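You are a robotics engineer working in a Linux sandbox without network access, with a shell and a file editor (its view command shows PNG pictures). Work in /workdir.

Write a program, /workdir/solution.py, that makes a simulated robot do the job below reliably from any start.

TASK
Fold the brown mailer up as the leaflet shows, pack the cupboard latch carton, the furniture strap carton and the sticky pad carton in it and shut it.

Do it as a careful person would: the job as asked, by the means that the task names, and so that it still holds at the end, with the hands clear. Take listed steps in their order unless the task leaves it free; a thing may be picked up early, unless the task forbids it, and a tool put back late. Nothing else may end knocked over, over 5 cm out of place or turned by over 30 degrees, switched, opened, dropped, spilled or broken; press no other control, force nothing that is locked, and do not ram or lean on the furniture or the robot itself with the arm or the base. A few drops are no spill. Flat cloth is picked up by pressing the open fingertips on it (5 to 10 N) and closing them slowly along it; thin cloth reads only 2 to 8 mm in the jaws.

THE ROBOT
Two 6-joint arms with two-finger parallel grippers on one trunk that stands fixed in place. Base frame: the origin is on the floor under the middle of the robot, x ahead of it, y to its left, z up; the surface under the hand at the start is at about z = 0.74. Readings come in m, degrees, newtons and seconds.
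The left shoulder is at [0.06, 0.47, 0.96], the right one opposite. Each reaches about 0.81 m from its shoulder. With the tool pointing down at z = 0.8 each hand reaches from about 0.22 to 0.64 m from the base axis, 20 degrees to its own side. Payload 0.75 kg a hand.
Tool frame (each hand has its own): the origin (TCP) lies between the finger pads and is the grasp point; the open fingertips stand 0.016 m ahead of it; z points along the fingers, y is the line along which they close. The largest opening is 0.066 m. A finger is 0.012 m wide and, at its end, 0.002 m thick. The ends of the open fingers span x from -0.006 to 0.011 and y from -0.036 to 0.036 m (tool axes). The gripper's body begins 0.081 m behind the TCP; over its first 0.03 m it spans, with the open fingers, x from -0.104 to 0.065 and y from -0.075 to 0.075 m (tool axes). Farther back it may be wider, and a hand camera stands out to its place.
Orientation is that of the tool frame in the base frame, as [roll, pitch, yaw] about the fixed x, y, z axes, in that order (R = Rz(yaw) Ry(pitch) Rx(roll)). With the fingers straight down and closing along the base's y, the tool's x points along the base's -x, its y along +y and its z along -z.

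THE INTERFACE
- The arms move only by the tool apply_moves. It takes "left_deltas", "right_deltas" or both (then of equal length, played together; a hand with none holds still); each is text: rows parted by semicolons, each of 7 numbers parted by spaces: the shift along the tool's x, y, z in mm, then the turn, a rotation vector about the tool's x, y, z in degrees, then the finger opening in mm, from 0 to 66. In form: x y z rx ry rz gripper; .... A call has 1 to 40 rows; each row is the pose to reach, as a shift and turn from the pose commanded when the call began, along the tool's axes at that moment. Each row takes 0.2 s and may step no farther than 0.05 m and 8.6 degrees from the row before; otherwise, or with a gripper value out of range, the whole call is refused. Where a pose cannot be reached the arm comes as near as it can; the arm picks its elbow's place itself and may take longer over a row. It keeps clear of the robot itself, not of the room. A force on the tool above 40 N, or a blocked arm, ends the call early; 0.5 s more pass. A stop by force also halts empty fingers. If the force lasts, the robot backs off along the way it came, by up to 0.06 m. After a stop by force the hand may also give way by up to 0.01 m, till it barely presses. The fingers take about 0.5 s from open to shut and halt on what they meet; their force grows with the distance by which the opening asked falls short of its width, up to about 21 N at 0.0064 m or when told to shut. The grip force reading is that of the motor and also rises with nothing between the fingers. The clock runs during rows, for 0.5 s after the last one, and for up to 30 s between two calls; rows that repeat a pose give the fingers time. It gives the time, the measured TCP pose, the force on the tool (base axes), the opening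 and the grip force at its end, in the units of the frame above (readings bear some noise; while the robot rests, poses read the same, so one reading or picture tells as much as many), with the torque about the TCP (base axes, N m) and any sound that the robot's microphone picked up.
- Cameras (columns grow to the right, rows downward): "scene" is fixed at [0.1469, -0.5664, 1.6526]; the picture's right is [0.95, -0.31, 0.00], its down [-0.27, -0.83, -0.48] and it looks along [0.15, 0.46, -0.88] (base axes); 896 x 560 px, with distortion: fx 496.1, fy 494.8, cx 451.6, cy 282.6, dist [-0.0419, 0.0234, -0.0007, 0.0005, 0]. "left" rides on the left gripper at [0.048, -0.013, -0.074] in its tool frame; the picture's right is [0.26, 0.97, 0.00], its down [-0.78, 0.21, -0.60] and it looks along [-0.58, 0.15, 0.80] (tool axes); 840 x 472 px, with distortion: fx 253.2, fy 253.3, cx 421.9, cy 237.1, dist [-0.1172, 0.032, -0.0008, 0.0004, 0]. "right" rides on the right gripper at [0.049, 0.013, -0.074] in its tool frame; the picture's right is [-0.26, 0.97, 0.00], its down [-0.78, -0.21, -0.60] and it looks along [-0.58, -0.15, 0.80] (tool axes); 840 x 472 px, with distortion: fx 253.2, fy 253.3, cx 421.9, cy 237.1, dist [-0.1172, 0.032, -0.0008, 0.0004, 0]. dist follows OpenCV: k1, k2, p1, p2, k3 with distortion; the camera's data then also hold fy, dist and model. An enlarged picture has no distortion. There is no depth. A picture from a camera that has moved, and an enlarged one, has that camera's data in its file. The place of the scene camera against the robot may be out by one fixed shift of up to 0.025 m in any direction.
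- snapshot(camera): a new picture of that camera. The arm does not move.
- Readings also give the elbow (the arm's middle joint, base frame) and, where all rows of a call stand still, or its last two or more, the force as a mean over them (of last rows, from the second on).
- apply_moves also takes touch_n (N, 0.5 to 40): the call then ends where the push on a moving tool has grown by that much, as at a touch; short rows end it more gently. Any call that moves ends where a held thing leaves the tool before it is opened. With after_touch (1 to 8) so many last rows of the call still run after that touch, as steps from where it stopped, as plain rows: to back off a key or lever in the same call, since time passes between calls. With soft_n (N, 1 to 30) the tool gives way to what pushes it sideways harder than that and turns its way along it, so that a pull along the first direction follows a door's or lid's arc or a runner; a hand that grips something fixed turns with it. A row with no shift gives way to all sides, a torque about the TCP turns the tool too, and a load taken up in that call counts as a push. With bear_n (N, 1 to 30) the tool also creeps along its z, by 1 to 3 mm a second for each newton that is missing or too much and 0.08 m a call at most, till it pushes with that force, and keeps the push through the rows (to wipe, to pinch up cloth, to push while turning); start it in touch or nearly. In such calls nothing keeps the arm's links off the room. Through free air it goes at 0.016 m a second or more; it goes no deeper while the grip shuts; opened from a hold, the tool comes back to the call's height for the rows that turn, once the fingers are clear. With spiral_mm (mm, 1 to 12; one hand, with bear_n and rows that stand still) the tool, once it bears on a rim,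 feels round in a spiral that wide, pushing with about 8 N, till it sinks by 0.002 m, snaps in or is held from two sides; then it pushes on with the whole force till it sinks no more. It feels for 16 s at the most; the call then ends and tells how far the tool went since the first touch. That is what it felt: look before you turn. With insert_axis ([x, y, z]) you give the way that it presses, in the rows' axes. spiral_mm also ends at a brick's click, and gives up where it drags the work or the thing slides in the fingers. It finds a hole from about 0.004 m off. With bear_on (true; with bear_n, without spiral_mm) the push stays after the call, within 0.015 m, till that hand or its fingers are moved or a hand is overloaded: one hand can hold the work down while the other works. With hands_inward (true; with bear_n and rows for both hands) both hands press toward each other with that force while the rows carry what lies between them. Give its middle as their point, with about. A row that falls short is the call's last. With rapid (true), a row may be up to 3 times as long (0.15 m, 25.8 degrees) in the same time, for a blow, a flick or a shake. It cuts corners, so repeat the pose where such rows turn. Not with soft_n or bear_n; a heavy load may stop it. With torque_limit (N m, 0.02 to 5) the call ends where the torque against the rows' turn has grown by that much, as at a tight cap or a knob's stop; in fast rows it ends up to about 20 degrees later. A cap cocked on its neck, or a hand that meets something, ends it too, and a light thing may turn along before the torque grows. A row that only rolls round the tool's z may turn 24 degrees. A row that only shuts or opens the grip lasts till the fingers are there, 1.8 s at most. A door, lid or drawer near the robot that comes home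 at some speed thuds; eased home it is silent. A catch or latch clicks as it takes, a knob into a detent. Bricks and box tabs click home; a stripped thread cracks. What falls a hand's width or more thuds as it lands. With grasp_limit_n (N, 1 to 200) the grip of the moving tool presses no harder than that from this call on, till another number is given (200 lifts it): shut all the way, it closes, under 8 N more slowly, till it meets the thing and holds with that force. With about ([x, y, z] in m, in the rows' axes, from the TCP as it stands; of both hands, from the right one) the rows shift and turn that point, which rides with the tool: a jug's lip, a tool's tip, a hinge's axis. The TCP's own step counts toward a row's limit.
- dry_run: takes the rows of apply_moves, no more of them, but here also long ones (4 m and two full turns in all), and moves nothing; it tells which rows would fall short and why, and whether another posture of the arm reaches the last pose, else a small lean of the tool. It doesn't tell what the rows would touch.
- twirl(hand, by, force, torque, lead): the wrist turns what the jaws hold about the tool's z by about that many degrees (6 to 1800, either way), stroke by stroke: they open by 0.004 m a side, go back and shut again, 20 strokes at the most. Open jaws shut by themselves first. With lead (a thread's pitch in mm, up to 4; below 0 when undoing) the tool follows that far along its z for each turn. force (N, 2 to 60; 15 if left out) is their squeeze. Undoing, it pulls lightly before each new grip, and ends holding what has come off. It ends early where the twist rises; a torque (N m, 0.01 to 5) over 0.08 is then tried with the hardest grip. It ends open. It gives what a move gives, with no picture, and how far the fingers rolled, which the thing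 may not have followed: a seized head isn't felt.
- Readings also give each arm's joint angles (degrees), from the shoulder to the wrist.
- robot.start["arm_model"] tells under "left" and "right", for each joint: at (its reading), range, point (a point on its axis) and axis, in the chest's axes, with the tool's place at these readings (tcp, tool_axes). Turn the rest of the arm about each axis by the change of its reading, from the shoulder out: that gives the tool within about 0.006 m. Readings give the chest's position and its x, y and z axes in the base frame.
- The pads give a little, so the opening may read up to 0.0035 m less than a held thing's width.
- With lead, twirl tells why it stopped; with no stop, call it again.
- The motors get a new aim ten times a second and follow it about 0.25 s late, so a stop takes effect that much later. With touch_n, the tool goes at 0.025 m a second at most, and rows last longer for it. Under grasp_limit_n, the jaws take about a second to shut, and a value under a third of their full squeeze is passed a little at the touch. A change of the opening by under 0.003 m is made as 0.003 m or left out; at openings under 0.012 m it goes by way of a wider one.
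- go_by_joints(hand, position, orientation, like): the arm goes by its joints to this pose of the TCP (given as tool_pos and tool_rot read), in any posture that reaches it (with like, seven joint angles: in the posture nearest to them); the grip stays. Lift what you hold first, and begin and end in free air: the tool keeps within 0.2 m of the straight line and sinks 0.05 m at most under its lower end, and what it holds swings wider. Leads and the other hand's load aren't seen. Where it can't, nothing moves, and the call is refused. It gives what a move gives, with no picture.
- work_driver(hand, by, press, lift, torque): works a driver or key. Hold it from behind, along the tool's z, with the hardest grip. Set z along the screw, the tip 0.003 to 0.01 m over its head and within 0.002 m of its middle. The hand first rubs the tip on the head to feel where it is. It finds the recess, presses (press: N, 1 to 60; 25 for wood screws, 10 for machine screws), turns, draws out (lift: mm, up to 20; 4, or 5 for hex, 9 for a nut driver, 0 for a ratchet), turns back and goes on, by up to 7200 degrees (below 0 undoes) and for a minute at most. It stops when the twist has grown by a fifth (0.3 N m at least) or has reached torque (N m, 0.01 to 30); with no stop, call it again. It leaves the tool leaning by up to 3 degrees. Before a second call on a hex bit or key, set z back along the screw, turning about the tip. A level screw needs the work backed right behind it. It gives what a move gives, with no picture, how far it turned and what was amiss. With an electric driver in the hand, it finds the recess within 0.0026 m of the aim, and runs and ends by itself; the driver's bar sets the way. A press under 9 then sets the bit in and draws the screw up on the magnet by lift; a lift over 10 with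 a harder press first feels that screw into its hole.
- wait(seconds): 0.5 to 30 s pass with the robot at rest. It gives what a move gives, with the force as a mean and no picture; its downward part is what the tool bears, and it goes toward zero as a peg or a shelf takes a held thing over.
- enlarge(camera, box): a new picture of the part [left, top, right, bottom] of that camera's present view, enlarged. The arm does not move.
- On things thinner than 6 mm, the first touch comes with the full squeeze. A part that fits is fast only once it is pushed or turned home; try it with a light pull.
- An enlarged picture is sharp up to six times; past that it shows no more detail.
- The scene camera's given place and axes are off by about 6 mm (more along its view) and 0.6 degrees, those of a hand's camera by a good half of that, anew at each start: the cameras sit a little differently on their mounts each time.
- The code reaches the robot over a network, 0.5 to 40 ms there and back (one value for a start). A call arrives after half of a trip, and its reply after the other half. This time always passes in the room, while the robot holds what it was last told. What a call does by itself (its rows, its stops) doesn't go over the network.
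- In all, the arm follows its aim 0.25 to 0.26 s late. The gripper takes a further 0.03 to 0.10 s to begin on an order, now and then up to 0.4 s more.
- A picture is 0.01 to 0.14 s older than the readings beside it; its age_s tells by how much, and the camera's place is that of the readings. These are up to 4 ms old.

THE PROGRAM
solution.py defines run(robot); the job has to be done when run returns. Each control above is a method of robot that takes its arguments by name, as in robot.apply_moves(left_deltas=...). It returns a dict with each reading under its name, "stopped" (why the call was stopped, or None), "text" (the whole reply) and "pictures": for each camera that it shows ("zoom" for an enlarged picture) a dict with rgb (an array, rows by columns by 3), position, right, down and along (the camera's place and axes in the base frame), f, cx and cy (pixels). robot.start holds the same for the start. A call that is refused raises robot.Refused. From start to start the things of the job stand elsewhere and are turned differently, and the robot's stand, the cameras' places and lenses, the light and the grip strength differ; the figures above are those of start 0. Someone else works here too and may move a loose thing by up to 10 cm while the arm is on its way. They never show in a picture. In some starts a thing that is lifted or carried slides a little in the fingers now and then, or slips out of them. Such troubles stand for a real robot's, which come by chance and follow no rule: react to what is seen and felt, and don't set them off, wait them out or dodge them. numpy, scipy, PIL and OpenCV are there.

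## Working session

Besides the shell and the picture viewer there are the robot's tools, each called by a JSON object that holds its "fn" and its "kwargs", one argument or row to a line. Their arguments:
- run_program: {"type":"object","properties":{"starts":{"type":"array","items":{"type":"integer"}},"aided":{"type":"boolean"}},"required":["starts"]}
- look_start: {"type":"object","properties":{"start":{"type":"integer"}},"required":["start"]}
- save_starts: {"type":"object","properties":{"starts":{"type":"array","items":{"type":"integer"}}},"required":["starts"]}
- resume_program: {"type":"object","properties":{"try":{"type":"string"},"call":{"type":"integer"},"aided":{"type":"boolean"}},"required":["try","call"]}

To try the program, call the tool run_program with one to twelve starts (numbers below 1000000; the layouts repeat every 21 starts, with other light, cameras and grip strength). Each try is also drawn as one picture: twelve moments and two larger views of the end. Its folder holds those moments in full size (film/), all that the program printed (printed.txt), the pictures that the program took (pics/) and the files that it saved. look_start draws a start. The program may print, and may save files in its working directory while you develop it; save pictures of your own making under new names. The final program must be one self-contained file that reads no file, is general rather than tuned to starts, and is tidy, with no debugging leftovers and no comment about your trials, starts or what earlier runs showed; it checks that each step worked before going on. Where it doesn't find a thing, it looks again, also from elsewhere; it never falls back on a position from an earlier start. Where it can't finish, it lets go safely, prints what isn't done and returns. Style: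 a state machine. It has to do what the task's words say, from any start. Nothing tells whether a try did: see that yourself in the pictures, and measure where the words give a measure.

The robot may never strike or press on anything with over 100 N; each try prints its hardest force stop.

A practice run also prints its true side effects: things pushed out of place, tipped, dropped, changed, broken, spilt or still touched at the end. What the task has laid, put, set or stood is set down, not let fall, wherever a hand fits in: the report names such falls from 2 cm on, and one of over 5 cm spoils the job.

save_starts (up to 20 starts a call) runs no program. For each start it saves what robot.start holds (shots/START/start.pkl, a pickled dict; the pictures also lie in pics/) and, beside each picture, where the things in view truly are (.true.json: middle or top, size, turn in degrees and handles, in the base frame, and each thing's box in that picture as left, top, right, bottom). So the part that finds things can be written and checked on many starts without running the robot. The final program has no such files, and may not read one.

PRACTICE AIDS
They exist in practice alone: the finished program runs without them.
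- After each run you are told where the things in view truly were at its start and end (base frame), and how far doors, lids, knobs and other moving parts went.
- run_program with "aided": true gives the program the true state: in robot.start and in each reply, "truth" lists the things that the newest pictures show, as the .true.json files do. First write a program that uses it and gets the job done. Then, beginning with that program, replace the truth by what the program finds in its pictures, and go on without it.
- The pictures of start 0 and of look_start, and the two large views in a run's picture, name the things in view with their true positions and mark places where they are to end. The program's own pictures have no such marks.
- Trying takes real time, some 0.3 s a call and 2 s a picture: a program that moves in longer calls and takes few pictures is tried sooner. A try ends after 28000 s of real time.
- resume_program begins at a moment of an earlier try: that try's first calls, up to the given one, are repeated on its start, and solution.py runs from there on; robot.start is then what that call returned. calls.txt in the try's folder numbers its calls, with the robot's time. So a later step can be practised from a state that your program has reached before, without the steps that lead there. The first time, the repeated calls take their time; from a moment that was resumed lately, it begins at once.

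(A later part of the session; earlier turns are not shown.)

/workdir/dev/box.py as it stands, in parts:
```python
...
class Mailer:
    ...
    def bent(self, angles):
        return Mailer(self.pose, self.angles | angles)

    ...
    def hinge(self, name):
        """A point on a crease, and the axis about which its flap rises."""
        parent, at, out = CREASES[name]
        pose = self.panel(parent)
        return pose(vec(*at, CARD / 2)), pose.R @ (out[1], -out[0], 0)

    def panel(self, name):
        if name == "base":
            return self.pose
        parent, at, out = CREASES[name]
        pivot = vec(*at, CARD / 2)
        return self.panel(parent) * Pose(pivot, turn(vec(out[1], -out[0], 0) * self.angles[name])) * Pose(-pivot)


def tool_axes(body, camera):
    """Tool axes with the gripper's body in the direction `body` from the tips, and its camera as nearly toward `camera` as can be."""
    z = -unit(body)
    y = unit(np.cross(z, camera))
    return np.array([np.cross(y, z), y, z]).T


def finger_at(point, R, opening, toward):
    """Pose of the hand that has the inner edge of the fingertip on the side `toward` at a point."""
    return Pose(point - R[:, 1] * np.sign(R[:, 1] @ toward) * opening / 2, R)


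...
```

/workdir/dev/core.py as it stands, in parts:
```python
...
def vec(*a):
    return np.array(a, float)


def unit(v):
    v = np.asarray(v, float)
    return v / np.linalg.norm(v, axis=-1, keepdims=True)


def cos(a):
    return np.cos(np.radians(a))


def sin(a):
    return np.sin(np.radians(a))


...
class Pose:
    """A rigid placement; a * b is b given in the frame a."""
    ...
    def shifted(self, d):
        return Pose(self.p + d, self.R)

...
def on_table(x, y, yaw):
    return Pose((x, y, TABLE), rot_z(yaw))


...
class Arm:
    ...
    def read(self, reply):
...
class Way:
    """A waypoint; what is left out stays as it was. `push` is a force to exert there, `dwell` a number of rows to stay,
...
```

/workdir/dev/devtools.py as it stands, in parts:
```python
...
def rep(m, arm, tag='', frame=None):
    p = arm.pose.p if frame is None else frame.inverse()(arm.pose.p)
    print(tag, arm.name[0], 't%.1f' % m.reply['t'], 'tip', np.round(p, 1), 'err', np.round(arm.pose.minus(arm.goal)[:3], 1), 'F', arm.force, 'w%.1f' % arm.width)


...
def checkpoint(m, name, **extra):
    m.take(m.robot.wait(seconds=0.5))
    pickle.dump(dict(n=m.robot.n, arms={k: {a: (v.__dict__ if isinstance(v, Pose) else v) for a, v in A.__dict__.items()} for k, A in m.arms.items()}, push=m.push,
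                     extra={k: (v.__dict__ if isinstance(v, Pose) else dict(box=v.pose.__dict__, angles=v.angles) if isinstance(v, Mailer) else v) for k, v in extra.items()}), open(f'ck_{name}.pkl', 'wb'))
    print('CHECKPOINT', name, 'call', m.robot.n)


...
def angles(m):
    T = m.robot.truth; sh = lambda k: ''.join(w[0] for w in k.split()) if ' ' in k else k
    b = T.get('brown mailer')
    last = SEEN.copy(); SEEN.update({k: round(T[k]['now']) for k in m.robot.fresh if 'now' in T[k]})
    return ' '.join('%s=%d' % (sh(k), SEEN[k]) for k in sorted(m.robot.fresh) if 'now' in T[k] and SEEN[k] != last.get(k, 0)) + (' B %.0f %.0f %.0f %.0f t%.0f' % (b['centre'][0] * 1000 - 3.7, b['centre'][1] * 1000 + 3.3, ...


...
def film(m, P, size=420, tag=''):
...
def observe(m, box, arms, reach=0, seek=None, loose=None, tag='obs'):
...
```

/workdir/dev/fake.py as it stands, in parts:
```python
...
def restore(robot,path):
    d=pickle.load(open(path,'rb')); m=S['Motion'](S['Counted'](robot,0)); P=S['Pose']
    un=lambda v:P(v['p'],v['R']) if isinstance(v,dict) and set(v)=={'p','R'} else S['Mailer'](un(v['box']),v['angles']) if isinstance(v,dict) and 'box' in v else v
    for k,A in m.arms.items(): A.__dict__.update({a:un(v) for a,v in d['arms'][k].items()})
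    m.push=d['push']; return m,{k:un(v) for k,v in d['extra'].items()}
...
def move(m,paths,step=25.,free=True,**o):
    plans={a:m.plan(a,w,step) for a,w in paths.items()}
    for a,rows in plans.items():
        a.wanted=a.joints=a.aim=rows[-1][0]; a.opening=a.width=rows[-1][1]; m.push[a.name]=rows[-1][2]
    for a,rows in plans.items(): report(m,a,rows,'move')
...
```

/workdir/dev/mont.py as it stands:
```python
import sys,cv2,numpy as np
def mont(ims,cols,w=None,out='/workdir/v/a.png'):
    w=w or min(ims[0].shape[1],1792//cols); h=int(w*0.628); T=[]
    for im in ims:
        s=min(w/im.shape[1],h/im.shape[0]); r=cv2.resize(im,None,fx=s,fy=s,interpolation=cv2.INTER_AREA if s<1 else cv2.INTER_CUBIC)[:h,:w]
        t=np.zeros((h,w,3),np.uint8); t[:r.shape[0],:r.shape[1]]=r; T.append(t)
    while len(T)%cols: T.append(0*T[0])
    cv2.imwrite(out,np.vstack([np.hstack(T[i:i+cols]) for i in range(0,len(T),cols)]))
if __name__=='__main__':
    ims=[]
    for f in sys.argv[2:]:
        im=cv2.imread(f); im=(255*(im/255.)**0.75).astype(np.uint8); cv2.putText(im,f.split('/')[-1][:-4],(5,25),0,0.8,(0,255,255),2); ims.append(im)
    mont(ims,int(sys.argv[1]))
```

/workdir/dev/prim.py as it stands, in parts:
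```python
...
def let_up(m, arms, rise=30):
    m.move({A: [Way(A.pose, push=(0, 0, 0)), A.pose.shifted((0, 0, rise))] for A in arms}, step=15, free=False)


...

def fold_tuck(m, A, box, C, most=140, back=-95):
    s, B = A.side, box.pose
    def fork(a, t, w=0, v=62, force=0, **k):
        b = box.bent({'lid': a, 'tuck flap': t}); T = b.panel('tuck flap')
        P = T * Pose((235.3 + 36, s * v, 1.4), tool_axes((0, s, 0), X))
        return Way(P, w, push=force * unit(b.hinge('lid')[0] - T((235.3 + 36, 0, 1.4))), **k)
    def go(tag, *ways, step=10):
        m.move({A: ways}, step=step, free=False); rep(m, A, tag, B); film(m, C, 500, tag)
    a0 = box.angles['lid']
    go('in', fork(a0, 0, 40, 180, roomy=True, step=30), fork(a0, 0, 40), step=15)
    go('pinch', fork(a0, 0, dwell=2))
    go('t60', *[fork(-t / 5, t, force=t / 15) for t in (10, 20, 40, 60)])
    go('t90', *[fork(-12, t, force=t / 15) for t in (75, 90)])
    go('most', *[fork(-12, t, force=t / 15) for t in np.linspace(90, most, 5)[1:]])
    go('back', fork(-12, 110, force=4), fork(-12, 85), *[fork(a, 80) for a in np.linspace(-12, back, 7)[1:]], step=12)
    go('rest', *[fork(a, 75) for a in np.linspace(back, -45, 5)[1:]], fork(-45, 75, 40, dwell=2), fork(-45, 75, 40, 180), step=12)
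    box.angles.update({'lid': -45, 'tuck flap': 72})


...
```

```bash
cd /workdir/dev; cat vision0.py track.py fake.py mk.sh e1.py
```

```text
# ---------------------------------------------------------------- pictures

class View:
    """A picture with the pose and the lens of its camera."""

    def __init__(self, picture, pose=None):
        self.rgb = np.asarray(picture["rgb"])
        axes = np.array([picture["right"], picture["down"], picture["along"]], float).T
        self.pose = pose or Pose(np.array(picture["position"], float) * 1000, Rotation.from_matrix(axes).as_matrix())
        self.focal = vec(picture["f"], picture.get("fy", picture["f"]))
        self.centre = vec(picture["cx"], picture["cy"])
        self.lens = np.array(picture.get("dist") if picture.get("dist") is not None else np.zeros(5), float)
        self.smooth = cv2.GaussianBlur(self.rgb.astype(np.float32), (0, 0), 0.7)
        self.tan = self.smooth @ np.float32([0.6, 1.0, -1.1])

    def pixels(self, points, pose=None):
        pose = pose or self.pose
        local = (points - pose.p) @ pose.R
        depth = np.maximum(local[..., 2], 1.0)
        x, y = np.clip(local[..., 0] / depth, -3, 3), np.clip(local[..., 1] / depth, -3, 3)
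        k1, k2, p1, p2, k3 = self.lens
        r2 = x * x + y * y
        radial = 1 + r2 * (k1 + r2 * (k2 + r2 * k3))
        return np.stack([x * radial + 2 * p1 * x * y + p2 * (r2 + 2 * x * x),
                         y * radial + p1 * (r2 + 2 * y * y) + 2 * p2 * x * y], -1) * self.focal + self.centre

    def inside(self, pixels, margin=3):
        height, width = self.tan.shape
        return ((pixels > margin) & (pixels < vec(width, height) - 1 - margin)).all(-1)

    def normals(self, points, along, outward, pose=None):
        """Pixels of edge points, and the edges' unit normals in the picture, on the side of `outward`."""
        pixels = self.pixels(points, pose)
        t = self.pixels(points + 0.1 * along, pose) - pixels
        n = np.stack([-t[:, 1], t[:, 0]], 1) / (np.linalg.norm(t, axis=1, keepdims=True) + 1e-12)
        side = np.sum(n * (self.pixels(points + 0.1 * outward, pose) - pixels), 1)
        return pixels, n * np.where(side < 0, -1, 1)[:, None]


def sample(image, pixels):
    flat = pixels.reshape(-1, pixels.shape[-2], 2).astype(np.float32)
    values = cv2.remap(image, flat, None, cv2.INTER_LINEAR, borderMode=cv2.BORDER_REPLICATE)
    return values.reshape(pixels.shape[:-1] + image.shape[2:])


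def seek_steps(image, pixels, normals, radius, bright):
    """Where along each normal the image steps down from above `bright`, and by how much."""
    s = np.arange(-radius - 2, radius + 2.01, 0.5)
    v = sample(image, pixels[:, None] + normals[:, None] * s[:, None])
    drop, s = (v[:, 2:-6] - v[:, 6:-2]) * (v[:, :-8] > bright), s[4:-4]
    k = np.clip(np.argmax(drop * np.exp(-0.7 * (s / radius) ** 2), 1), 1, len(s) - 2)
    before, peak, after = (drop[np.arange(len(k)), k + i] for i in (-1, 0, 1))
    curve = np.minimum(before - 2 * peak + after, -1e-6)
    return s[k] + 0.5 * np.clip(0.5 * (before - after) / curve, -1, 1), peak


def robust_step(J, offsets, noise, prior, x):
    """One step of a robust linear fit, drawn toward x = 0 by the information `prior`."""
    step = np.zeros(len(x))
    for i in range(8):
        weights = (1 + ((offsets - J @ step) / noise) ** 2) ** (-1 if i < 3 else -2) / noise ** 2
        information = (J * weights[:, None]).T @ J
        step = np.linalg.solve(information + prior, (J * weights[:, None]).T @ offsets - prior @ x)
    return step, offsets - J @ step, information


def along_edges(corners, step, shortest=4.5):
    """Points along a polyline, with its direction at each."""
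    points, directions = [], []
    for a, b in zip(corners[:-1], corners[1:]):
        length = np.linalg.norm(b - a)
        count = max(1, int(length / step)) if length >= shortest else 0
        points += [a + (b - a) * (i + 0.5) / count for i in range(count)]
        directions += [(b - a) / length] * count
    return np.reshape(points, (-1, len(corners[0]))), np.reshape(directions, (-1, len(corners[0])))


def fit_camera(view, pose, points, along, outward, spread, radii):
    """Moves the camera till the edges given lie on steps from tan to dark; gives its pose, the edges met and their information."""
    bright, x, prior = np.percentile(view.tan, 97), np.zeros(6), np.diag(1 / np.asarray(spread, float) ** 2)
    for radius in radii:
        now = pose.nudged(x)
        pixels, normals = view.normals(points, along, outward, now)
        seen = np.flatnonzero(view.inside(pixels))
        if len(seen) < 20:
            return pose, 0, 1, np.zeros((6, 6))
        offsets, strength = seek_steps(view.tan, pixels[seen], normals[seen], radius, 0.7 * bright)
        seen, offsets = seen[strength > 0.12 * bright], offsets[strength > 0.12 * bright]
        J = np.stack([np.sum((view.pixels(points[seen], now.nudged(0.01 * e)) - pixels[seen]) * normals[seen], 1) / 0.01
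                      for e in np.eye(6)], 1)
        step, rest, information = robust_step(J, offsets, max(0.5, radius / 5), prior, x)
        x += step
    return pose.nudged(x), int((np.abs(rest) < 1).sum()), max(len(rest), 1), information


# ---------------------------------------------------------------- hand cameras against the fingers

def finger_edges(width):
    """Points on the open fingers' outline as the hand camera sees it, in the tool's frame."""
    lines = [((7.5, 0, 16), (-2.3, -0.1, 15.6), (0, 1, 0)),
             ((-2.3, -0.1, 15.6), (-13.0, 2.9, -13.6), (1, 0, 0)),
             ((7.6, 1.7, 15.9), (12.0, 11.8, -6.7), (-1, 0, 0))]
    parts = []
    for mirror in (vec(1, 1, 1), vec(1, -1, 1)):
        for a, b, inward in lines:
            points, along = along_edges((np.array([a, b]) + (0, width / 2, 0)) * mirror, 1.0)
            parts.append((points[1:-1], along[1:-1], np.tile(inward * mirror, (len(points) - 2, 1))))
    return [np.vstack(p) for p in zip(*parts)]


def fit_eye(arm, view):
    """Finds the hand camera's true place on the gripper from the open fingers, seen against the card."""
    points, along, inward = finger_edges(arm.width)
    coarse = cv2.GaussianBlur(view.tan, (0, 0), 3)

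    def contrast(shift):
        pixels, normals = view.normals(points[::3], along[::3], inward[::3], arm.eye.shifted(shift))
        v = sample(coarse, np.stack([pixels - 3 * normals, pixels + 3 * normals], 1))
        return np.mean(v[:, 0] - v[:, 1])

    shifts = [arm.eye.R @ (a, b, c) for a in range(-10, 11, 2) for b in range(-10, 11, 2) for c in range(-16, 17, 4)]
    start = arm.eye.shifted(max(shifts, key=contrast))
    eye, met, tried, _ = fit_camera(view, start, points, along, inward, [5] * 3 + [0.15] * 3, (8, 5, 3, 2, 2))
    return (eye, met) if met > 0.6 * len(points) else (None, met)


# ---------------------------------------------------------------- the flat blank

CARD = 2.8
HALF_OUTLINE = np.array([
    (-115, 0), (-117.5, 7), (-125.4, 10.5), (-125.4, 90.7), (-123.1, 90.7), (-121.7, 116), (-107.9, 141.5), (-63, 141.5),
    (-59.6, 138), (-59.6, 93), (-57.9, 96), (-57.9, 163.5), (-53.6, 163.5), (-51, 234.8), (51, 234.8), (53.6, 163.5),
    (57.9, 163.5), (57.9, 96), (59.6, 93), (59.6, 138), (63, 141.5), (107.9, 141.5), (121.7, 116), (123.1, 90.7),
    (125.8, 90.7), (125.8, 82.5), (128.5, 82.5), (129, 90), (132.5, 100), (146, 119), (160, 131.5), (174, 141), (207.3, 141),
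    (228, 82.5), (235.3, 82.5), (235.3, 77), (278, 77), (288, 74), (295, 67), (297.5, 57), (297.5, 0)])
OUTLINE = np.vstack([HALF_OUTLINE, (HALF_OUTLINE * (1, -1))[-2::-1]])
SLOT = np.array([(17.8, 83.7), (41.3, 83.7), (41.3, 88.5), (17.8, 88.5), (17.8, 83.7)])
SLOTS = [(SLOT * (a, b))[::a * b] for a in (1, -1) for b in (1, -1)]


def blank_edges():
    points, along = (np.vstack(p) for p in zip(*(along_edges(line, 4.0) for line in [OUTLINE] + SLOTS)))
    keep = ~((np.abs(points[:, 1]) > 234) & (np.abs(np.abs(points[:, 0]) - 29.5) < 12.5))
    along = np.c_[along, np.zeros(len(along))][keep]
    return np.c_[points, np.full(len(points), CARD)][keep], along, np.cross(Z, along)


BLANK_EDGES = blank_edges()


def camera_over_blank(view, blank, spread=(10, 10, 10, 3.5, 3.5, 3.5), radii=(30, 30, 22, 16, 12, 8, 6, 4, 3, 3, 3)):
    """The camera's pose in the flat blank's frame, with the fit's information, or None."""
    pose, met, tried, information = fit_camera(view, blank.inverse() * view.pose, *BLANK_EDGES, spread, radii)
    return (pose, information) if met >= 120 and met > 0.8 * tried else None


def calibrate(arms, sights, blank):
    """Fits both arms' errors and the blank's place to the sights: (arm, joints, camera pose over the blank, information)."""
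    floor = np.diag(np.repeat([0.3, 0.07], 3) ** 2)
    weights = [np.linalg.cholesky(np.linalg.inv(np.linalg.inv(s[3] + 1e-6 * np.eye(6)) + floor)).T for s in sights]

    def misfits(x):
        flat = on_table(*x[36:]).inverse()
        return np.array([w @ (flat * arm.pose_at(q, x[:18] if arm is arms[0] else x[18:36]) * TIP.inverse() * arm.eye).minus(seen)
                         for (arm, q, seen, _), w in zip(sights, weights)])

    def costs(x):
        return np.r_[misfits(x).ravel(), x[:36] / np.tile(CALIBRATION_SPREAD, 2)]

    x = np.r_[arms[0].calibration, arms[1].calibration, blank.p[:2], atan2(blank.R[1, 0], blank.R[0, 0])]
    x = least_squares(costs, x, method="lm").x
    x = least_squares(costs, x, loss="soft_l1", f_scale=2.5).x
    arms[0].calibration, arms[1].calibration = x[:18], x[18:36]
    return on_table(*x[36:]), np.sqrt((misfits(x) ** 2).mean(1))


# ---------------------------------------------------------------- following the mailer in pictures

PANEL_NAMES = list(PANELS)
CREASE_NAMES = list(CREASES)
FINGER_PARTS = [[(-2.3, 0, 16), (7.5, 0, 16), (7.5, 1.7, 16), (-2.3, 1.7, 16), (-20, 4.5, -33), (15, 4, -25), (15, 20, -25), (-20, 24, -33)],
                [(x, y, z) for x, z in ((-20, -33), (16, -31), (24, -41), (24, -60), (-25, -60)) for y in (4, 29)],
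                [(x, y, z) for x in (-25, 18) for y, z in ((5, -52), (24, -52), (32, -66), (5, -66))]]


def depth_in(corners, points):
    """How deep the points lie inside a convex, clockwise polygon."""
    inward = unit(np.roll(corners, -1, 0) - corners) @ [[0, -1], [1, 0]]
    return (points @ inward.T - np.sum(corners * inward, 1)).min(-1)


def hangs_on(name, crease):
    return name == crease or (name != "base" and hangs_on(CREASES[name][0], crease))


def mailer_edges():
    """Points on the cut edges and on both sides of each crease: place, direction, way out, panel and crease (-1 for a cut)."""
    points, along, outward = (a[:, :2] for a in BLANK_EDGES)
    panel = np.argmax([depth_in(PANELS[name], points - 1.5 * outward) for name in PANEL_NAMES], 0)
    parts = [(points, along, outward, panel, np.full(len(points), -1))]
    for index, (name, (parent, at, out)) in enumerate(CREASES.items()):
        ends = PANELS[name][np.abs((PANELS[name] - at) @ out) < 0.1]
        points, along = along_edges(ends, 4.0)
        for owner, sign in ((parent, 1), (name, -1)):
            parts.append((points, along, np.tile(vec(*out) * sign, (len(points), 1)),
                          np.full(len(points), PANEL_NAMES.index(owner)), np.full(len(points), index)))
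    return [np.concatenate(p) for p in zip(*parts)]


EDGE_POINT, EDGE_ALONG, EDGE_OUT, EDGE_PANEL, EDGE_CREASE = mailer_edges()
MOVES_WITH = {crease: np.array([hangs_on(name, crease) for name in PANEL_NAMES]) for crease in CREASES}


class Sight:
    """A view prepared for finding the edges of the card."""
    DIRECTIONS = 16

    def __init__(self, view, box, hand=None):
        self.view = view
        self.hidden = np.zeros((300, 600), np.uint8)
        if hand:
            eye, width = hand
            self.hidden[195:] = 1
            for part in FINGER_PARTS:
                for mirror in (vec(1, 1, 1), vec(1, -1, 1)):
                    corners = self.bearing(eye.inverse()((np.array(part) + (0, width / 2, 0)) * mirror))
                    cv2.fillConvexPoly(self.hidden, cv2.convexHull(corners), 1)
            self.hidden = cv2.dilate(self.hidden, np.ones((5, 5), np.uint8))
        logs = np.log(view.smooth + 4)
        soft = cv2.GaussianBlur(logs, (0, 0), 1.0)
        red, yellow = soft[..., 0] - soft[..., 1], soft[..., 1] - soft[..., 2]
        self.shade = logs[..., :2].mean(-1)
        inner = np.vstack([box.panel(name)(np.c_[(corners + corners.mean(0) * k) / (1 + k), np.full(len(corners), CARD)])
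                           for name, corners in PANELS.items() for k in (0.4, 1, 3)])
        pixels = view.pixels(inner[self.shows(inner)])
        self.card = np.zeros_like(red)
        if len(pixels) > 5:
            red, yellow = red - np.median(sample(red, pixels)), yellow - np.percentile(sample(yellow, pixels), 35)
            self.card = np.float32(np.clip((yellow + 0.085) / 0.04, 0, 1) * np.clip((0.13 - np.abs(red)) / 0.04, 0, 1) * (yellow < 0.45))
        self.distance = self.edge_distances()

    @staticmethod
    def bearing(local):
        return np.int32(np.clip(local[..., :2] / np.maximum(local[..., 2:], 1), -20, 20) * 100 + (300, 150))

    def shows(self, points):
        local = self.view.pose.inverse()(points)
        column, row = np.clip(self.bearing(local), 0, (599, 299)).T
        return (local[:, 2] > 25) & (self.hidden[row, column] == 0) & self.view.inside(self.view.pixels(points), 5)

    def edge_distances(self):
        """For each direction, the distance to the nearest edge that has card behind it."""
        dx, dy = (cv2.Sobel(self.shade, cv2.CV_32F, *order) / 8 for order in ((1, 0), (0, 1)))
        rows, columns = np.nonzero(cv2.Canny(np.int16(dx * 10000), np.int16(dy * 10000), 250, 450, L2gradient=True))
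        pixels, normals = np.c_[columns, rows], unit(np.c_[dx[rows, columns], dy[rows, columns]])
        maps = np.ones((self.DIRECTIONS, *self.shade.shape), np.uint8)
        for out in (normals, -normals) if len(rows) else ():
            backed = self.card[tuple(np.clip(np.int32(pixels - 3 * out + 0.5), 0, np.array(self.shade.shape[::-1]) - 1).T[::-1])] > 0.5
            direction = atan2(out[:, 1], out[:, 0]) * self.DIRECTIONS / 360
            for nearby in (np.floor(direction), np.ceil(direction)):
                maps[nearby[backed].astype(int) % self.DIRECTIONS, rows[backed], columns[backed]] = 0
        return np.array([cv2.distanceTransform(m, cv2.DIST_L2, 3) for m in maps])

    def edges(self, box):
        """The mailer's edge points that this view should show: points, directions, ways out and their indices."""
        poses = [box.panel(name) for name in PANEL_NAMES]
        R, p = np.array([q.R for q in poses])[EDGE_PANEL], np.array([q.p for q in poses])[EDGE_PANEL]
        eye = self.view.pose.p
        above = np.sum((eye - p) * R[:, :, 2], 1) > CARD / 2
        points, along, out = (np.einsum("nij,nj->ni", R[:, :, :2], flat) for flat in (EDGE_POINT, EDGE_ALONG, EDGE_OUT))
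        points = points + p + R[:, :, 2] * (CARD * above)[:, None]
        bent = np.array([abs(box.angles[name]) > 35 for name in CREASE_NAMES] + [True])[EDGE_CREASE]
        facing = np.abs(np.sum(unit(points - eye) * R[:, :, 2], 1)) > 0.15
        index = np.flatnonzero(bent & facing & self.shows(points) & self.shows(points + 2 * out))
        covered, backed = np.zeros(len(index), bool), np.zeros(len(index), bool)
        for k, (name, pose) in enumerate(zip(PANEL_NAMES, poses)):
            local = pose.inverse()
            start = local(eye)
            for reach in (-2.5, 2.5):
                rays = local(points[index] + reach * out[index]) - start
                t = (CARD / 2 - start[2]) / np.where(np.abs(rays[:, 2]) < 1e-6, 1e-6, rays[:, 2])
                hit = (EDGE_PANEL[index] != k) & (t > 0) & (depth_in(PANELS[name], start[:2] + rays[:, :2] * t[:, None]) > 0)
                covered |= hit & (t < 1) & ((reach < 0) | (t < 0.96))
                backed |= hit & (reach > 0)
        index = index[~covered & ~(backed & (EDGE_CREASE[index] >= 0))]
        return points[index], along[index], out[index], index

    def closeness(self, points, along, out, blur):
        """How near each point lies to a like edge of the picture, from 0 to 1; `blur` is in millimetres."""
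        pixels, normals = self.view.normals(points.reshape(-1, 3), along.reshape(-1, 3), out.reshape(-1, 3))
        direction = np.int32(np.round(atan2(normals[:, 1], normals[:, 0]) * self.DIRECTIONS / 360)) % self.DIRECTIONS
        column, row = np.int32(np.clip(pixels + 0.5, 0, np.array(self.shade.shape[::-1]) - 1)).T
        scale = np.maximum(blur * self.view.focal[0] / np.linalg.norm(points.reshape(-1, 3) - self.view.pose.p, axis=1), 1.5)
        return (np.exp(-0.5 * (self.distance[direction, row, column] / scale) ** 2) * self.view.inside(pixels)).reshape(points.shape[:-1])

    def steps(self, pixels, normals, radius):
        """Where along each normal the card most likely ends, and how clearly."""
        s = np.arange(-radius - 3, radius + 3.01, 0.5)
        line = pixels[:, None] + normals[:, None] * s[:, None]
        shade, card = sample(self.shade, line), sample(self.card, line)
        drop = shade[:, 3:-9] - shade[:, 9:-3]
        strength, s = np.where(drop > 0, drop, -0.6 * drop) * card[:, :-12], s[6:-6]
        k = np.clip(np.argmax(np.sqrt(strength) * np.exp(-0.7 * (s / radius) ** 2), 1), 1, len(s) - 2)
        before, peak, after = (strength[np.arange(len(k)), k + i] for i in (-1, 0, 1))
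        return s[k] + 0.25 * np.clip((before - after) / np.minimum(before - 2 * peak + after, -1e-6), -2, 2), peak


def seek_base(sights, box, reach, swivel):
    """The best place of the whole mailer on a grid around the one supposed."""
    step = max(reach / 6, 1.5)
    shifts = np.array([(a, b, 0) for a in np.arange(-6, 7) for b in np.arange(-6, 7) if a * a + b * b < 42]) * step
    turns = np.linspace(-swivel, swivel, 2 * int(np.ceil(2.2 * swivel / step)) + 1)
    score = np.zeros((len(turns), len(shifts)))
    for sight in sights:
        points, along, out, index = (a[::2] for a in sight.edges(box))
        for k, angle in enumerate(turns if len(index) else ()):
            R = rot_z(angle)
            moved = (points - box.pose.p) @ R.T + box.pose.p + shifts[:, None]
            score[k] += sight.closeness(moved, *(np.broadcast_to(v @ R.T, moved.shape) for v in (along, out)), 0.7 * step).sum(1)
    k, j = np.unravel_index(np.argmax(score * (1 - 0.05 * np.sum(shifts ** 2, 1) / (6 * step) ** 2)), score.shape)
    return Mailer(box.pose.nudged(np.r_[shifts[j], 0, 0, turns[k]]), box.angles)


def seek_angle(sights, box, crease, span):
    """The angle of one crease, within `span` of the one supposed, at which most edges are met."""
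    def score(angle):
        total = -0.01 * abs(angle - box.angles[crease])
        for sight in sights:
            points, along, out, index = sight.edges(box.bent({crease: angle}))
            if len(index):
                total += np.sum(sight.closeness(points, along, out, 2.0) - 0.3)
        return total

    return box.bent({crease: max(box.angles[crease] + np.linspace(-span, span, 2 * int(span / 3) + 1), key=score)})


def refine(sights, box, loose, sure=(6, 6, 3)):
    """Fits the base's place and the creases in `loose` (name: spread) to the edges; each camera may be a little off."""
    names = list(loose)
    spread = np.r_[sure, [loose[name] for name in names], np.tile([0.4] * 3 + [0.15] * 3, len(sights))]
    x, first, yaw = np.zeros(len(spread)), 3 + len(names), box.yaw

    def model():
        return Mailer(on_table(*(box.pose.p[:2] + x[:2]), yaw + x[2]), box.angles | {n: box.angles[n] + d for n, d in zip(names, x[3:])})

    for radius in (7, 5, 3, 2.5, 2.5):
        now, rows, offsets, panels, clear = model(), [], [], [], []
        for k, sight in enumerate(sights):
            points, along, out, index = sight.edges(now)
            if not len(index):
                continue
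            own, view = slice(first + 6 * k, first + 6 * k + 6), sight.view
            camera = view.pose.nudged(x[own])
            pixels, normals = view.normals(points, along, out, camera)
            gain = np.stack([np.sum((view.pixels(points + 0.05 * e, camera) - pixels) * normals, 1) / 0.05 for e in np.eye(3)], 1)
            J = np.zeros((len(index), len(x)))
            J[:, :2], J[:, 2] = gain[:, :2], np.radians(np.cross(points - now.pose.p, gain)[:, 2])
            for j, name in enumerate(names):
                pivot, axis = now.hinge(name)
                J[:, 3 + j] = np.radians(np.cross(points - pivot, gain) @ axis) * MOVES_WITH[name][EDGE_PANEL[index]]
            J[:, own] = -np.c_[gain, np.radians(np.cross(points - camera.p, gain))]
            offset, strength = sight.steps(pixels, normals, radius)
            rows, offsets, panels, clear = rows + [J], offsets + [offset], panels + [EDGE_PANEL[index]], clear + [strength > 0.08]
        if not rows:
            return box, {}, {}
        J, offsets, panels, clear = (np.concatenate(a) for a in (rows, offsets, panels, clear))
        step, rest, information = robust_step(J[clear], offsets[clear], max(0.8, radius / 4), np.diag(1 / spread ** 2), x)
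        x += step
    clear[clear] = np.abs(rest) < 1.3
    met = {name: (int(clear[panels == k].sum()), int((panels == k).sum())) for k, name in enumerate(PANEL_NAMES)}
    doubt = np.sqrt(np.diag(np.linalg.inv(information / 4 + np.diag(1 / spread ** 2))))
    return model(), met, dict(zip(["x", "y", "yaw"] + names, doubt))
"""Offline run of solution.py with perfect tracking; reports reach, singularities and clearances."""
import sys,pickle,types,builtins
from scipy.spatial import cKDTree
G={}; exec(open('/workdir/dev/chk.py').read(),G); parts,poly_dist=G['parts'],G['poly_dist']
src=open('/workdir/solution.py').read().replace('run=guarded(run)','')
S={'__name__':'sol'}; exec(compile(src,'solution.py','exec'),S); np=S['np']
BOX=[None]; _init=S['Mailer'].__init__
def init(s,*a,**k):
    _init(s,*a,**k)
    if sys._getframe(1).f_code.co_name in('run','restore','__init__','<lambda>'): BOX[0]=s
S['Mailer'].__init__=init
class Rob:
    start=pickle.load(open('/workdir/shots/2/start.pkl','rb')); Refused=Exception; wait=lambda s,**k:{}
def restore(robot,path):
    d=pickle.load(open(path,'rb')); m=S['Motion'](S['Counted'](robot,0)); P=S['Pose']
    un=lambda v:P(v['p'],v['R']) if isinstance(v,dict) and set(v)=={'p','R'} else S['Mailer'](un(v['box']),v['angles']) if isinstance(v,dict) and 'box' in v else v
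    for k,A in m.arms.items(): A.__dict__.update({a:un(v) for a,v in d['arms'][k].items()})
    m.push=d['push']; return m,{k:un(v) for k,v in d['extra'].items()}
ab=lambda n:''.join(x[0] for x in n.split()) if ' ' in n else n
def report(m,arm,rows,kind):
    worst={}; box=BOX[0]; other=[a for a in m.arms.values() if a is not arm][0]
    tree=cKDTree(np.vstack(list(parts(other.goal,other.opening).values())))
    def note(k,d,lim):
        if d<lim: worst[k]=min(worst.get(k,99),d)
    for q,w,*_ in rows[::max(1,len(rows)//8)]+rows[-1:]:
        P=parts(arm.pose_at(q),w); note('q5',abs(q[4]),14); note('q6room',175-abs(q[5]),10)
        for k,p in P.items():
            if k not in('tip','fing'): note(k+'/table',p[:,2].min()-740,8)
            note(k+'/plat',np.hypot(np.maximum(p[:,0]-170,0),np.maximum(p[:,2]-833,0)).min(),15)
            note(k+'/leaf',(600+.2*(p[:,2]-740)-p[:,0]).min(),10)
            if box and k!='tip':
                for n,poly in S['PANELS'].items(): note(k+'/'+ab(n),poly_dist(poly,box.panel(n).inverse()(p)).min(),2 if k=='fing' else 7)
        note('other',tree.query(np.vstack(list(P.values())))[0].min(),15)
    if worst:
        f=sys._getframe(2); print('  !',f.f_locals.get('tag',f.f_code.co_name),f.f_lineno-(N0 if f.f_lineno>N0 else 0),kind,arm.name[0],' '.join('%s=%.0f'%x for x in worst.items()))
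N0=src[:src.rindex('def run(robot)')].count('\n')
def move(m,paths,step=25.,free=True,**o):
    plans={a:m.plan(a,w,step) for a,w in paths.items()}
    for a,rows in plans.items():
        a.wanted=a.joints=a.aim=rows[-1][0]; a.opening=a.width=rows[-1][1]; m.push[a.name]=rows[-1][2]
    for a,rows in plans.items(): report(m,a,rows,'move')
def swing(m,a,pose,near=None):
    q=a.joints_for(pose,a.wanted if near is None else near)
    if q is None or (abs(q[[3,5]])>172).any(): raise S['Trouble']('swing %s %s'%(pose.p,q))
    rows=[(a.wanted+(q-a.wanted)*t,a.opening) for t in np.linspace(0,1,9)]; a.wanted=a.joints=a.aim=q; report(m,a,rows,'swing')
M=S['Motion']; M.move=move; M.swing=swing; M.settle=lambda *a,**k:None
nop=lambda *a,**k:None
S.update(restore=restore,film=nop,peek=nop,shot=nop,rep=nop,checkpoint=nop,observe=nop,true_box=lambda m,b:b.pose,print=print if len(sys.argv)>1 else nop,FAKE=True)
try: S['run'](Rob())
except Exception as e:
    import traceback; print('FAILED',repr(e),[(t.name,t.lineno-(N0 if t.lineno>N0 else 0)) for t in traceback.extract_tb(e.__traceback__)][1:])
else: print('ok')
cd /workdir/dev; cat core.py vision0.py box.py track.py devtools.py prim.py $1 > ../solution.py; echo; echo "run=guarded(run)" >> ../solution.py
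def run(robot):
    robot=Counted(robot); m=Motion(robot); L,R=m.arms['left'],m.arms['right']
    t=robot.truth['brown mailer']; blank=on_table(t['centre'][0]*1000,t['centre'][1]*1000,t['yaw']+90)
    m.swing(R,Pose((300,-400,940),grip_axes(180)))
    sights=[]
    for A,s in ((L,1),(R,-1)):
        for k,(x,y,z,yaw,lx,ly) in enumerate([(340,90,830,120,0,5),(300,60,880,170,-5,0),(380,40,800,130,-15,20),(300,120,790,90,0,25),(400,120,840,60,15,0),(440,80,800,10,10,10),(280,30,800,190,15,5),(350,160,870,100,0,-15),(330,60,790,40,-10,15)]):
            P=Pose((x,y*s+blank.p[1]/2,z),grip_axes(s*yaw,lx,s*ly))
            try: m.move({A:[Way(P,66)]},step=35)
            except Trouble as e: print(k,e); continue
            rep(m,A); m.settle(A); rep(m,A,'    s')
            v=shot(m,A)
            if k==0:
                eye,met=fit_eye(A,v); print('eye',met,eye.p,turn_vector(eye.R@A.eye.R.T)); A.eye=eye; v.pose=A.camera_pose()
            f=camera_over_blank(v,blank)
            if f: sights.append((A,A.joints.copy(),*f))
            else: print('no fit',k)
        m.move({A:[Pose((330,300*s,900),grip_axes(140*s))]},step=35)
    blank,mis=calibrate([L,R],sights,blank); print(blank.p,atan2(blank.R[1,0],blank.R[0,0]),mis,L.calibration,R.calibration,sep='\n')
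    checkpoint(m,'cal',blank=blank)
```

View /workdir/start0/pics/000_scene.png

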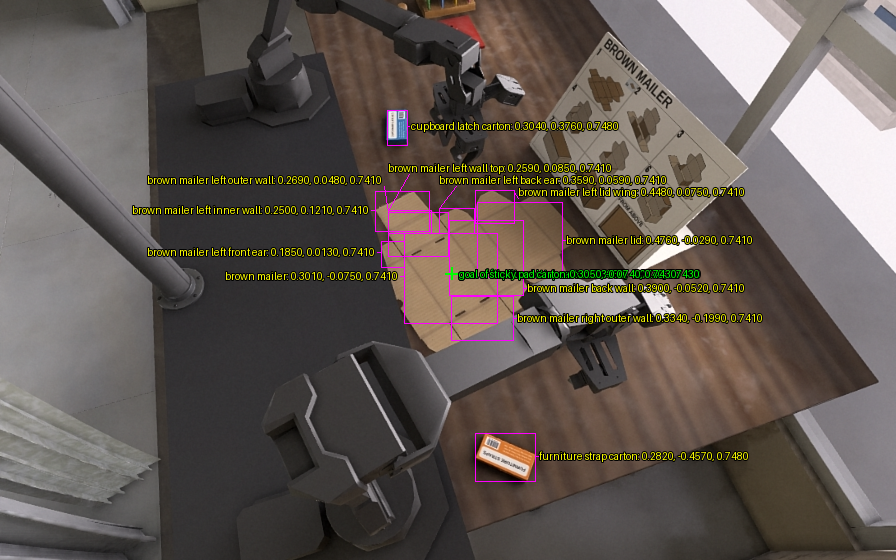

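```bash
cd /workdir/dev; python3 - <<'E'
s=open('prim.py').read()
s=s[:s.index('def fold_tuck')]
s+='''def hold_side(m, H, box, target=None, force=12):
    s = H.side; R = tool_axes((-.35, 0, 1), X)
    P = lambda B, z: B * Pose((-22 - .35 * (z - 52), s * 90, z), R)
    m.move({H: [Way(box.pose * Pose((-50, s * 150, 140), R), 40, roomy=True), P(box.pose, 100), P(box.pose, 52)]}, step=25)
    m.move({H: [Way(opening=0, dwell=2)]}, free=False); rep(m, H, 'side', box.pose)
    if target:
        m.move({H: [P(target, 52)]}, step=15, free=False); box.pose = target
    m.move({H: [Way(push=(0, 0, -force))]}, free=False); rep(m, H, 'side', box.pose)


def let_side(m, H, box):
    m.move({H: [Way(H.pose, push=(0, 0, 0)), Way(opening=40, dwell=2), H.pose * Pose((0, 0, -60)), H.pose * Pose((0, 0, -60)).shifted((0, 0, 0))]}, step=20, free=False)


def fold_tuck(m, A, box, C, most=130, back=-85):
    s, B = A.side, box.pose
    def fork(a, t, w=0, out=0, force=0, **k):
        b = box.bent({'lid': a, 'tuck flap': t}); T = b.panel('tuck flap')
        P = T * Pose((235.3 + 44, s * 62, 1.4), tool_axes((.36, s, 0), X)) * Pose((0, 0, -out))
        return Way(P, w, push=force * unit(b.hinge('lid')[0] - T((235.3 + 44, 0, 1.4))), **k)
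    def go(tag, *ways, step=10):
        m.move({A: ways}, step=step, free=False); rep(m, A, tag, B); film(m, C, 500, tag)
    a0 = box.angles['lid']
    go('in', fork(a0, 0, 40, 110, roomy=True, step=30), fork(a0, 0, 40), step=15)
    go('pinch', fork(a0, 0, dwell=2))
    go('t60', *[fork(-t / 3, t, force=t / 20) for t in (10, 20, 40, 60)])
    go('t90', *[fork(-t / 3, t, force=t / 20) for t in (75, 90)])
    go('most', *[fork(-t / 3, t, force=t / 20) for t in np.linspace(90, most, 5)[1:]])
    go('back', fork(-50, 115, force=3), *[fork(a, 100) for a in np.linspace(-55, back, 4)[1:]], step=12)
    go('rest', *[fork(a, t) for a, t in np.linspace((back, 100), (-42, 68), 5)[1:]], fork(-42, 68, 40, dwell=2), fork(-42, 68, 40, 110), step=12)
    box.angles.update({'lid': -42, 'tuck flap': 68})


def fold_wing(m, A, box, C):
    s = A.side; W = box.panel('lid')
    def at(y, z, w, back=0, **k):
        R = W.R @ tool_axes((sin(15), s * cos(15), 0), -X)
        return Way(finger_at(W((125.8 + 48, s * (82 + y), z)) - back * R[:, 2], R, w, W.R[:, 2]), w, **k)
    def go(tag, *ways, step=10):
        m.move({A: ways}, step=step, free=False); rep(m, A, tag, box.pose); film(m, C, 500, tag)
    m.move({A: [at(44, -14, 0, 70, roomy=True, step=30), at(44, -14, 0)]}, step=25)
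    go('w45', at(45, 9, 0), at(37, 28, 0))
    go('w90', at(21, 40, 50), at(0, 43, 54))
    go('swept', at(-18, 35, 42), at(-29, 21, 27))
    go('pinch', at(-29, 1.4, 0, dwell=2), step=8)
    go('off', at(-23, 35, 42, dwell=1), at(0, 43, 54), at(0, 43, 54, 90), step=15)
    box.angles[A.name + ' lid wing'] = 90
'''
open('prim.py','w').write(s)
E
cat > e13.py <<'E'
def run(robot):
    m,ex=restore(robot,'/workdir/runs/051_start2/ck_formed.pkl'); L,R=m.arms['left'],m.arms['right']
    box=ex['box']; C=vec(390,0,840)
    let_up(m,[R],100)
    m.move({L:[Way(Pose((330,200,900),tool_axes((0,.3,1),Y)),roomy=True)]})
    observe(m,box,[L,R],4,loose={'lid':4,'back wall':1})
    hold_side(m,R,box,on_table(330,0,0))
    observe(m,box,[L,R],6,loose={'lid':4,'back wall':1})
    checkpoint(m,'moved',box=box)
    fold_tuck(m,L,box,C)
    checkpoint(m,'tuck',box=box)
    observe(m,box,[L,R],0,seek={'lid':25},loose={'tuck flap':10})
    fold_wing(m,L,box,C)
    checkpoint(m,'wing1',box=box)
    hold_side(m,L,box); let_side(m,R,box)
    observe(m,box,[L,R],4,seek={'lid':15},loose={'tuck flap':10})
    fold_wing(m,R,box,C)
    checkpoint(m,'wing2',box=box)
E
sh mk.sh e13.py; python3 fake.py
```

```text
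  ! let_up 928 move r rail/rlw=4 rail/fw=5 rail/bw=6 rail/lid=1
  ! hold_side 1100 move r fing/rfe=-1 fing/row=-0 fing/rwt=-1 fing/riw=-0
  ! hold_side 1102 move r fing/rfe=0 fing/row=-1 fing/rwt=-1 fing/riw=-1 fing/fw=1
  ! hold_side 1103 move r fing/rfe=-1 fing/row=-0 fing/rwt=-1 fing/riw=-0
  ! pinch 1117 move l fing/tf=2
  ! t60 1117 move l fing/tf=-1
  ! t90 1117 move l fing/tf=-1
  ! most 1117 move l fing/llw=-1 fing/lid=-0 fing/tf=1 rail/llw=-1
  ! back 1117 move l fing/llw=-1 rail/llw=-1
  ! rest 1117 move l rail/llw=2
  ! w45 1135 move l fing/llw=0
  ! w90 1135 move l fing/llw=-1
  ! swept 1135 move l rail/llw=-1 cam/llw=5
  ! pinch 1135 move l fing/llw=1 fing/lid=0 rail/llw=2 cam/llw=5
  ! off 1135 move l rail/llw=1
  ! hold_side 1100 move l fing/lfe=-0 fing/low=-0 fing/lwt=-1 fing/liw=-0
  ! hold_side 1103 move l fing/lfe=-0 fing/low=-0 fing/lwt=-1 fing/liw=-0
  ! let_side 1107 move r fing/rfe=-1 fing/row=-0 fing/rwt=-1 fing/riw=-0
  ! w45 1135 move r fing/rlw=-0
  ! w90 1135 move r fing/rlw=-1
  ! swept 1135 move r rail/rlw=-1 cam/rlw=5
  ! pinch 1135 move r fing/rlw=1 fing/lid=0 rail/rlw=2 cam/rlw=5
  ! off 1135 move r rail/rlw=1
ok
```

{"fn": "resume_program", "kwargs": {
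  "try": "051_start2",
  "call": 410,
  "aided": true
}}

```text
start 2: the program ran to its end; ended at 611 s after 60 calls; force stops 0; side effects: mailer left side is still touched; mailer left inner is still touched; picture: runs/052_start2/film.png
truly, at the start (base frame, m): brown mailer middle [0.323, -0.035, 0.741], turned -109.0 degrees; cupboard latch carton middle [0.394, 0.347, 0.748], turned -29.0 degrees; brown mailer inside top [0.327, -0.036, 0.743], turned -109.0 degrees; furniture strap carton middle [0.433, -0.279, 0.748], turned 149.0 degrees; sticky pad carton middle [0.417, -0.375, 0.748], turned 26.0 degrees; brown mailer left front ear middle [0.275, 0.103, 0.741], turned to -0.0 degrees (shut 90.0, open 0.0); brown mailer left outer wall middle [0.364, 0.087, 0.741], turned to -0.0 degrees (shut 90.0, open 0.0); brown mailer front wall middle [0.237, -0.006, 0.741], turned to 0.0 degrees (shut 90.0, open 0.0); brown mailer left wall top middle [0.376, 0.123, 0.741], turned to 0.0 degrees (shut 90.0, open 0.0); brown mailer left inner wall middle [0.388, 0.158, 0.741], turned to 0.0 degrees (shut 90.0, open 0.0); brown mailer right inner wall middle [0.258, -0.227, 0.741], turned to 0.0 degrees (shut 90.0, open 0.0); brown mailer right wall top middle [0.27, -0.192, 0.741], turned to 0.0 degrees (shut 90.0, open 0.0); brown mailer right back ear middle [0.371, -0.172, 0.741], turned to 0.0 degrees (shut 90.0, open 0.0); brown mailer right outer wall middle [0.282, -0.156, 0.741], turned to -0.0 degrees (shut 90.0, open 0.0); brown mailer left back ear middle [0.445, 0.046, 0.741], turned to 0.0 degrees (shut 90.0, open 0.0); brown mailer right lid wing middle [0.459, -0.194, 0.741], turned to 0.0 degrees (shut 90.0, open 0.0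)
truly, at the end (base frame, m): brown mailer middle [0.324, -0.006, 0.743], turned -93.0 degrees; cupboard latch carton middle [0.4, 0.378, 0.748], turned -12.0 degrees; brown mailer inside top [0.328, -0.006, 0.744], turned -93.0 degrees; furniture strap carton middle [0.455, -0.292, 0.748], turned 134.0 degrees; sticky pad carton middle [0.417, -0.375, 0.748], turned 26.0 degrees; brown mailer left wall top middle [0.328, 0.085, 0.81], turned to 93.4 degrees (shut 90.0, open 0.0); brown mailer left front ear middle [0.296, 0.086, 0.775], turned to 89.5 degrees (shut 90.0, open 0.0); brown mailer left outer wall middle [0.328, 0.088, 0.776], turned to 89.7 degrees (shut 90.0, open 0.0); brown mailer left inner wall middle [0.328, 0.081, 0.776], turned to 86.9 degrees (shut 90.0, open 0.0); brown mailer right lid wing middle [0.395, -0.115, 0.864], turned to 5.1 degrees (shut 90.0, open 0.0); brown mailer front wall middle [0.267, -0.003, 0.777], turned to 89.5 degrees (shut 90.0, open 0.0); brown mailer left lid wing middle [0.406, 0.1, 0.86], turned to 2.2 degrees (shut 90.0, open 0.0); brown mailer back wall middle [0.38, -0.008, 0.778], turned to 91.1 degrees (shut 90.0, open 0.0); brown mailer lid middle [0.402, -0.008, 0.862], turned to -25.7 degrees (shut 90.0, open 0.0); brown mailer right wall top middle [0.32, -0.095, 0.813], turned to 92.0 degrees (shut 90.0, open 0.0); brown mailer right back ear middle [0.351, -0.097, 0.777], turned to 89.5 degrees (shut 90.0, open 0.0)
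truly, parts that move: brown mailer left front ear turns from 90 (shut) to 0 (open) degrees: -0 at the start, -0 to 90.5 on the way, 89.5 at the end; brown mailer left outer wall turns from 90 (shut) to 0 (open) degrees: -0 at the start, -0 to 90.4 on the way, 89.7 at the end; brown mailer front wall turns from 90 (shut) to 0 (open) degrees: 0 at the start, 0 to 89.5 on the way, 89.5 at the end; brown mailer left wall top turns from 90 (shut) to 0 (open) degrees: 0 at the start, 0 to 100.6 on the way, 93.4 at the end; brown mailer left inner wall turns from 90 (shut) to 0 (open) degrees: 0 at the start, 0 to 107.1 on the way, 86.9 at the end; brown mailer right inner wall turns from 90 (shut) to 0 (open) degrees: 0 at the start, 0 to 87.4 on the way, 87.4 at the end; brown mailer right wall top turns from 90 (shut) to 0 (open) degrees: 0 at the start, 0 to 93.3 on the way, 92 at the end; brown mailer right back ear turns from 90 (shut) to 0 (open) degrees: 0 at the start, 0 to 90 on the way, 89.5 at the end
] w38.4
  [5 in]  B 330 -2 1 -0 t0
pinch l t554.6 tip [ 73.3  61.3 222.1] err [ 0.9 -0.7 -1.4] F [-5.2  3.   1.2] w2.2
  [6 pinch] lid=-5 tf=2 B 330 -2 1 -0 t0
t60 l t556.5 tip [ 77.5  59.6 207.2] err [-1.4 -2.4  1. ] F [-1.1  0.3  7.8] w2.2
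  [7 t60] bw=86 lid=-14 tf=55 B 333 -3 0 -2 t0
t90 l t557.9 tip [ 83.1  59.5 186.5] err [-2.  -2.5  0.5] F [ 1.1 -0.2  8.2] w2.2
  [8 t90] lid=-24 tf=88 B 333 -3 0 -2 t0
most l t559.5 tip [ 95.9  59.4 150.2] err [-1.5 -2.6 -0.3] F [0.7 0.  8.9] w2.2
  [9 most] bw=89 lid=-43 tf=131 B 332 -3 0 -1 t0
back l t562.7 tip [161.7  59.2 119.2] err [-0.1 -2.8  3. ] F [-4.2 -0.2  3.2] w2.2
  [10 back] bw=88 lid=-84 tf=97 B 331 -3 0 -1 t0
rest l t567.7 tip [107.6 166.  223.3] err [-0.8  0.5  1.2] F [ 4.  -2.4 -3.5] w40.0
  [11 rest] bw=89 lid=-43 B 330 -3 1 -0 t0
CHECKPOINT tuck call 438
  <13 obs> [329.2  -2.2] -0.9 lid=-41~0.5 tf=68~10.0 198/326 |  B 330 -3 1 -0 t0
w45 l t575.4 tip [ 80.9 124.  120.8] err [ 5.2  4.9 -2.5] F [ 4.9  0.8 -4.5] w0.0
  [14 w45] bw=90 lbe=90 llw=9 B 330 -3 3 -0 t2
w90 l t577.2 tip [ 92.   88.1 114.6] err [ 7.7  6.  -0.3] F [-2.8  3.6  1.3] w52.4
  [15 w90] llw=15 lid=-19 B 327 0 7 1 t4
swept l t578.6 tip [ 96.1  57.4 108.8] err [ 5.8  4.3 -0.1] F [-2.5  2.3  2.1] w26.7
  [16 swept] bw=91 llw=8 lid=-20 B 327 -1 6 1 t3
pinch l t579.8 tip [ 98.7  54.2 104.5] err [ 4.   1.2 -0.1] F [-4.   2.2  2.2] w0.0
  [17 pinch] llw=3 lid=-32 tf=67 B 327 -1 3 -0 t2
off l t582.4 tip [102.8 171.  130.7] err [ 2.1  2.  -0.8] F [ 4.5 -1.2 -3.6] w54.2
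  [18 off] llw=2 B 325 -2 1 1 t0
CHECKPOINT wing1 call 452
side l t591.1 tip [-16.4  89.4  52.1] err [ 5.6 -0.7  0.1] F [0.8 0.9 0.7] w8.7
side l t592.4 tip [-16.8  89.5  50.4] err [ 5.2 -0.6 -1.6] F [ 0.5  1.6 12.1] w8.7
  <20 obs> [324.1  -1.9] -0.2 lid=-35~1.3 tf=68~10.0 116/235 | fw=90 liw=87 low=90 rwt=92 B 324 -1 0 -0 t0
w45 r t603.2 tip [  75.7 -123.1  122.8] err [ 5.6 -4.1 -1.8] F [ 5.  -0.9 -6. ] w0.0
  [21 w45] rlw=13 B 324 -1 3 -0 t2
w90 r t605.0 tip [ 88.1 -88.2 117.3] err [ 8.5 -6.3  0.2] F [-3.2 -3.5  2.7] w53.9
  [22 w90] lid=-15 rlw=18 B 321 -3 6 -1 t3
swept r t606.4 tip [ 93.4 -56.4 112.2] err [ 7.2 -3.4  0.4] F [-3.1 -3.4  2.2] w26.7
  [23 swept] lid=-17 rlw=11 B 321 -3 5 -1 t3
pinch r t607.5 tip [ 94.9 -53.9 107.9] err [ 3.9 -1.  -0.1] F [-3.8 -2.   2.7] w0.0
  [24 pinch] lid=-29 rlw=6 tf=66 B 321 -3 3 -1 t2
off r t610.1 tip [  95.5 -168.8  135.6] err [1.5 0.2 0.2] F [ 4.2  0.  -4.3] w53.9
  [25 off] lid=-26 rlw=5 B 320 -3 2 -2 t1
CHECKPOINT wing2 call 470
```

```bash
cd /workdir/runs/052_start2; ls | head -80; python3 /workdir/dev/mont.py 3 f009* f011* f014* f015* f016* f017*
```

```text
calls.txt
ck_moved.pkl
ck_tuck.pkl
ck_wing1.pkl
ck_wing2.pkl
f005_in.png
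f006_pinch.png
f007_t60.png
f008_t90.png
f009_most.png
f010_back.png
f011_rest.png
f014_w45.png
f015_w90.png
f016_swept.png
f017_pinch.png
f018_off.png
f021_w45.png
f022_w90.png
f023_swept.png
f024_pinch.png
f025_off.png
film
film.png
fit002.pkl
fit004.pkl
fit013.pkl
fit020.pkl
pic001.pkl
pic002.pkl
pic003.pkl
pic004.pkl
pic005.pkl
pic006.pkl
pic007.pkl
pic008.pkl
pic009.pkl
pic010.pkl
pic011.pkl
pic012.pkl
pic013.pkl
pic014.pkl
pic015.pkl
pic016.pkl
pic017.pkl
pic018.pkl
pic019.pkl
pic020.pkl
pic021.pkl
pic022.pkl
pic023.pkl
pic024.pkl
pic025.pkl
pics
printed.txt
servo.pkl
solution.py
```

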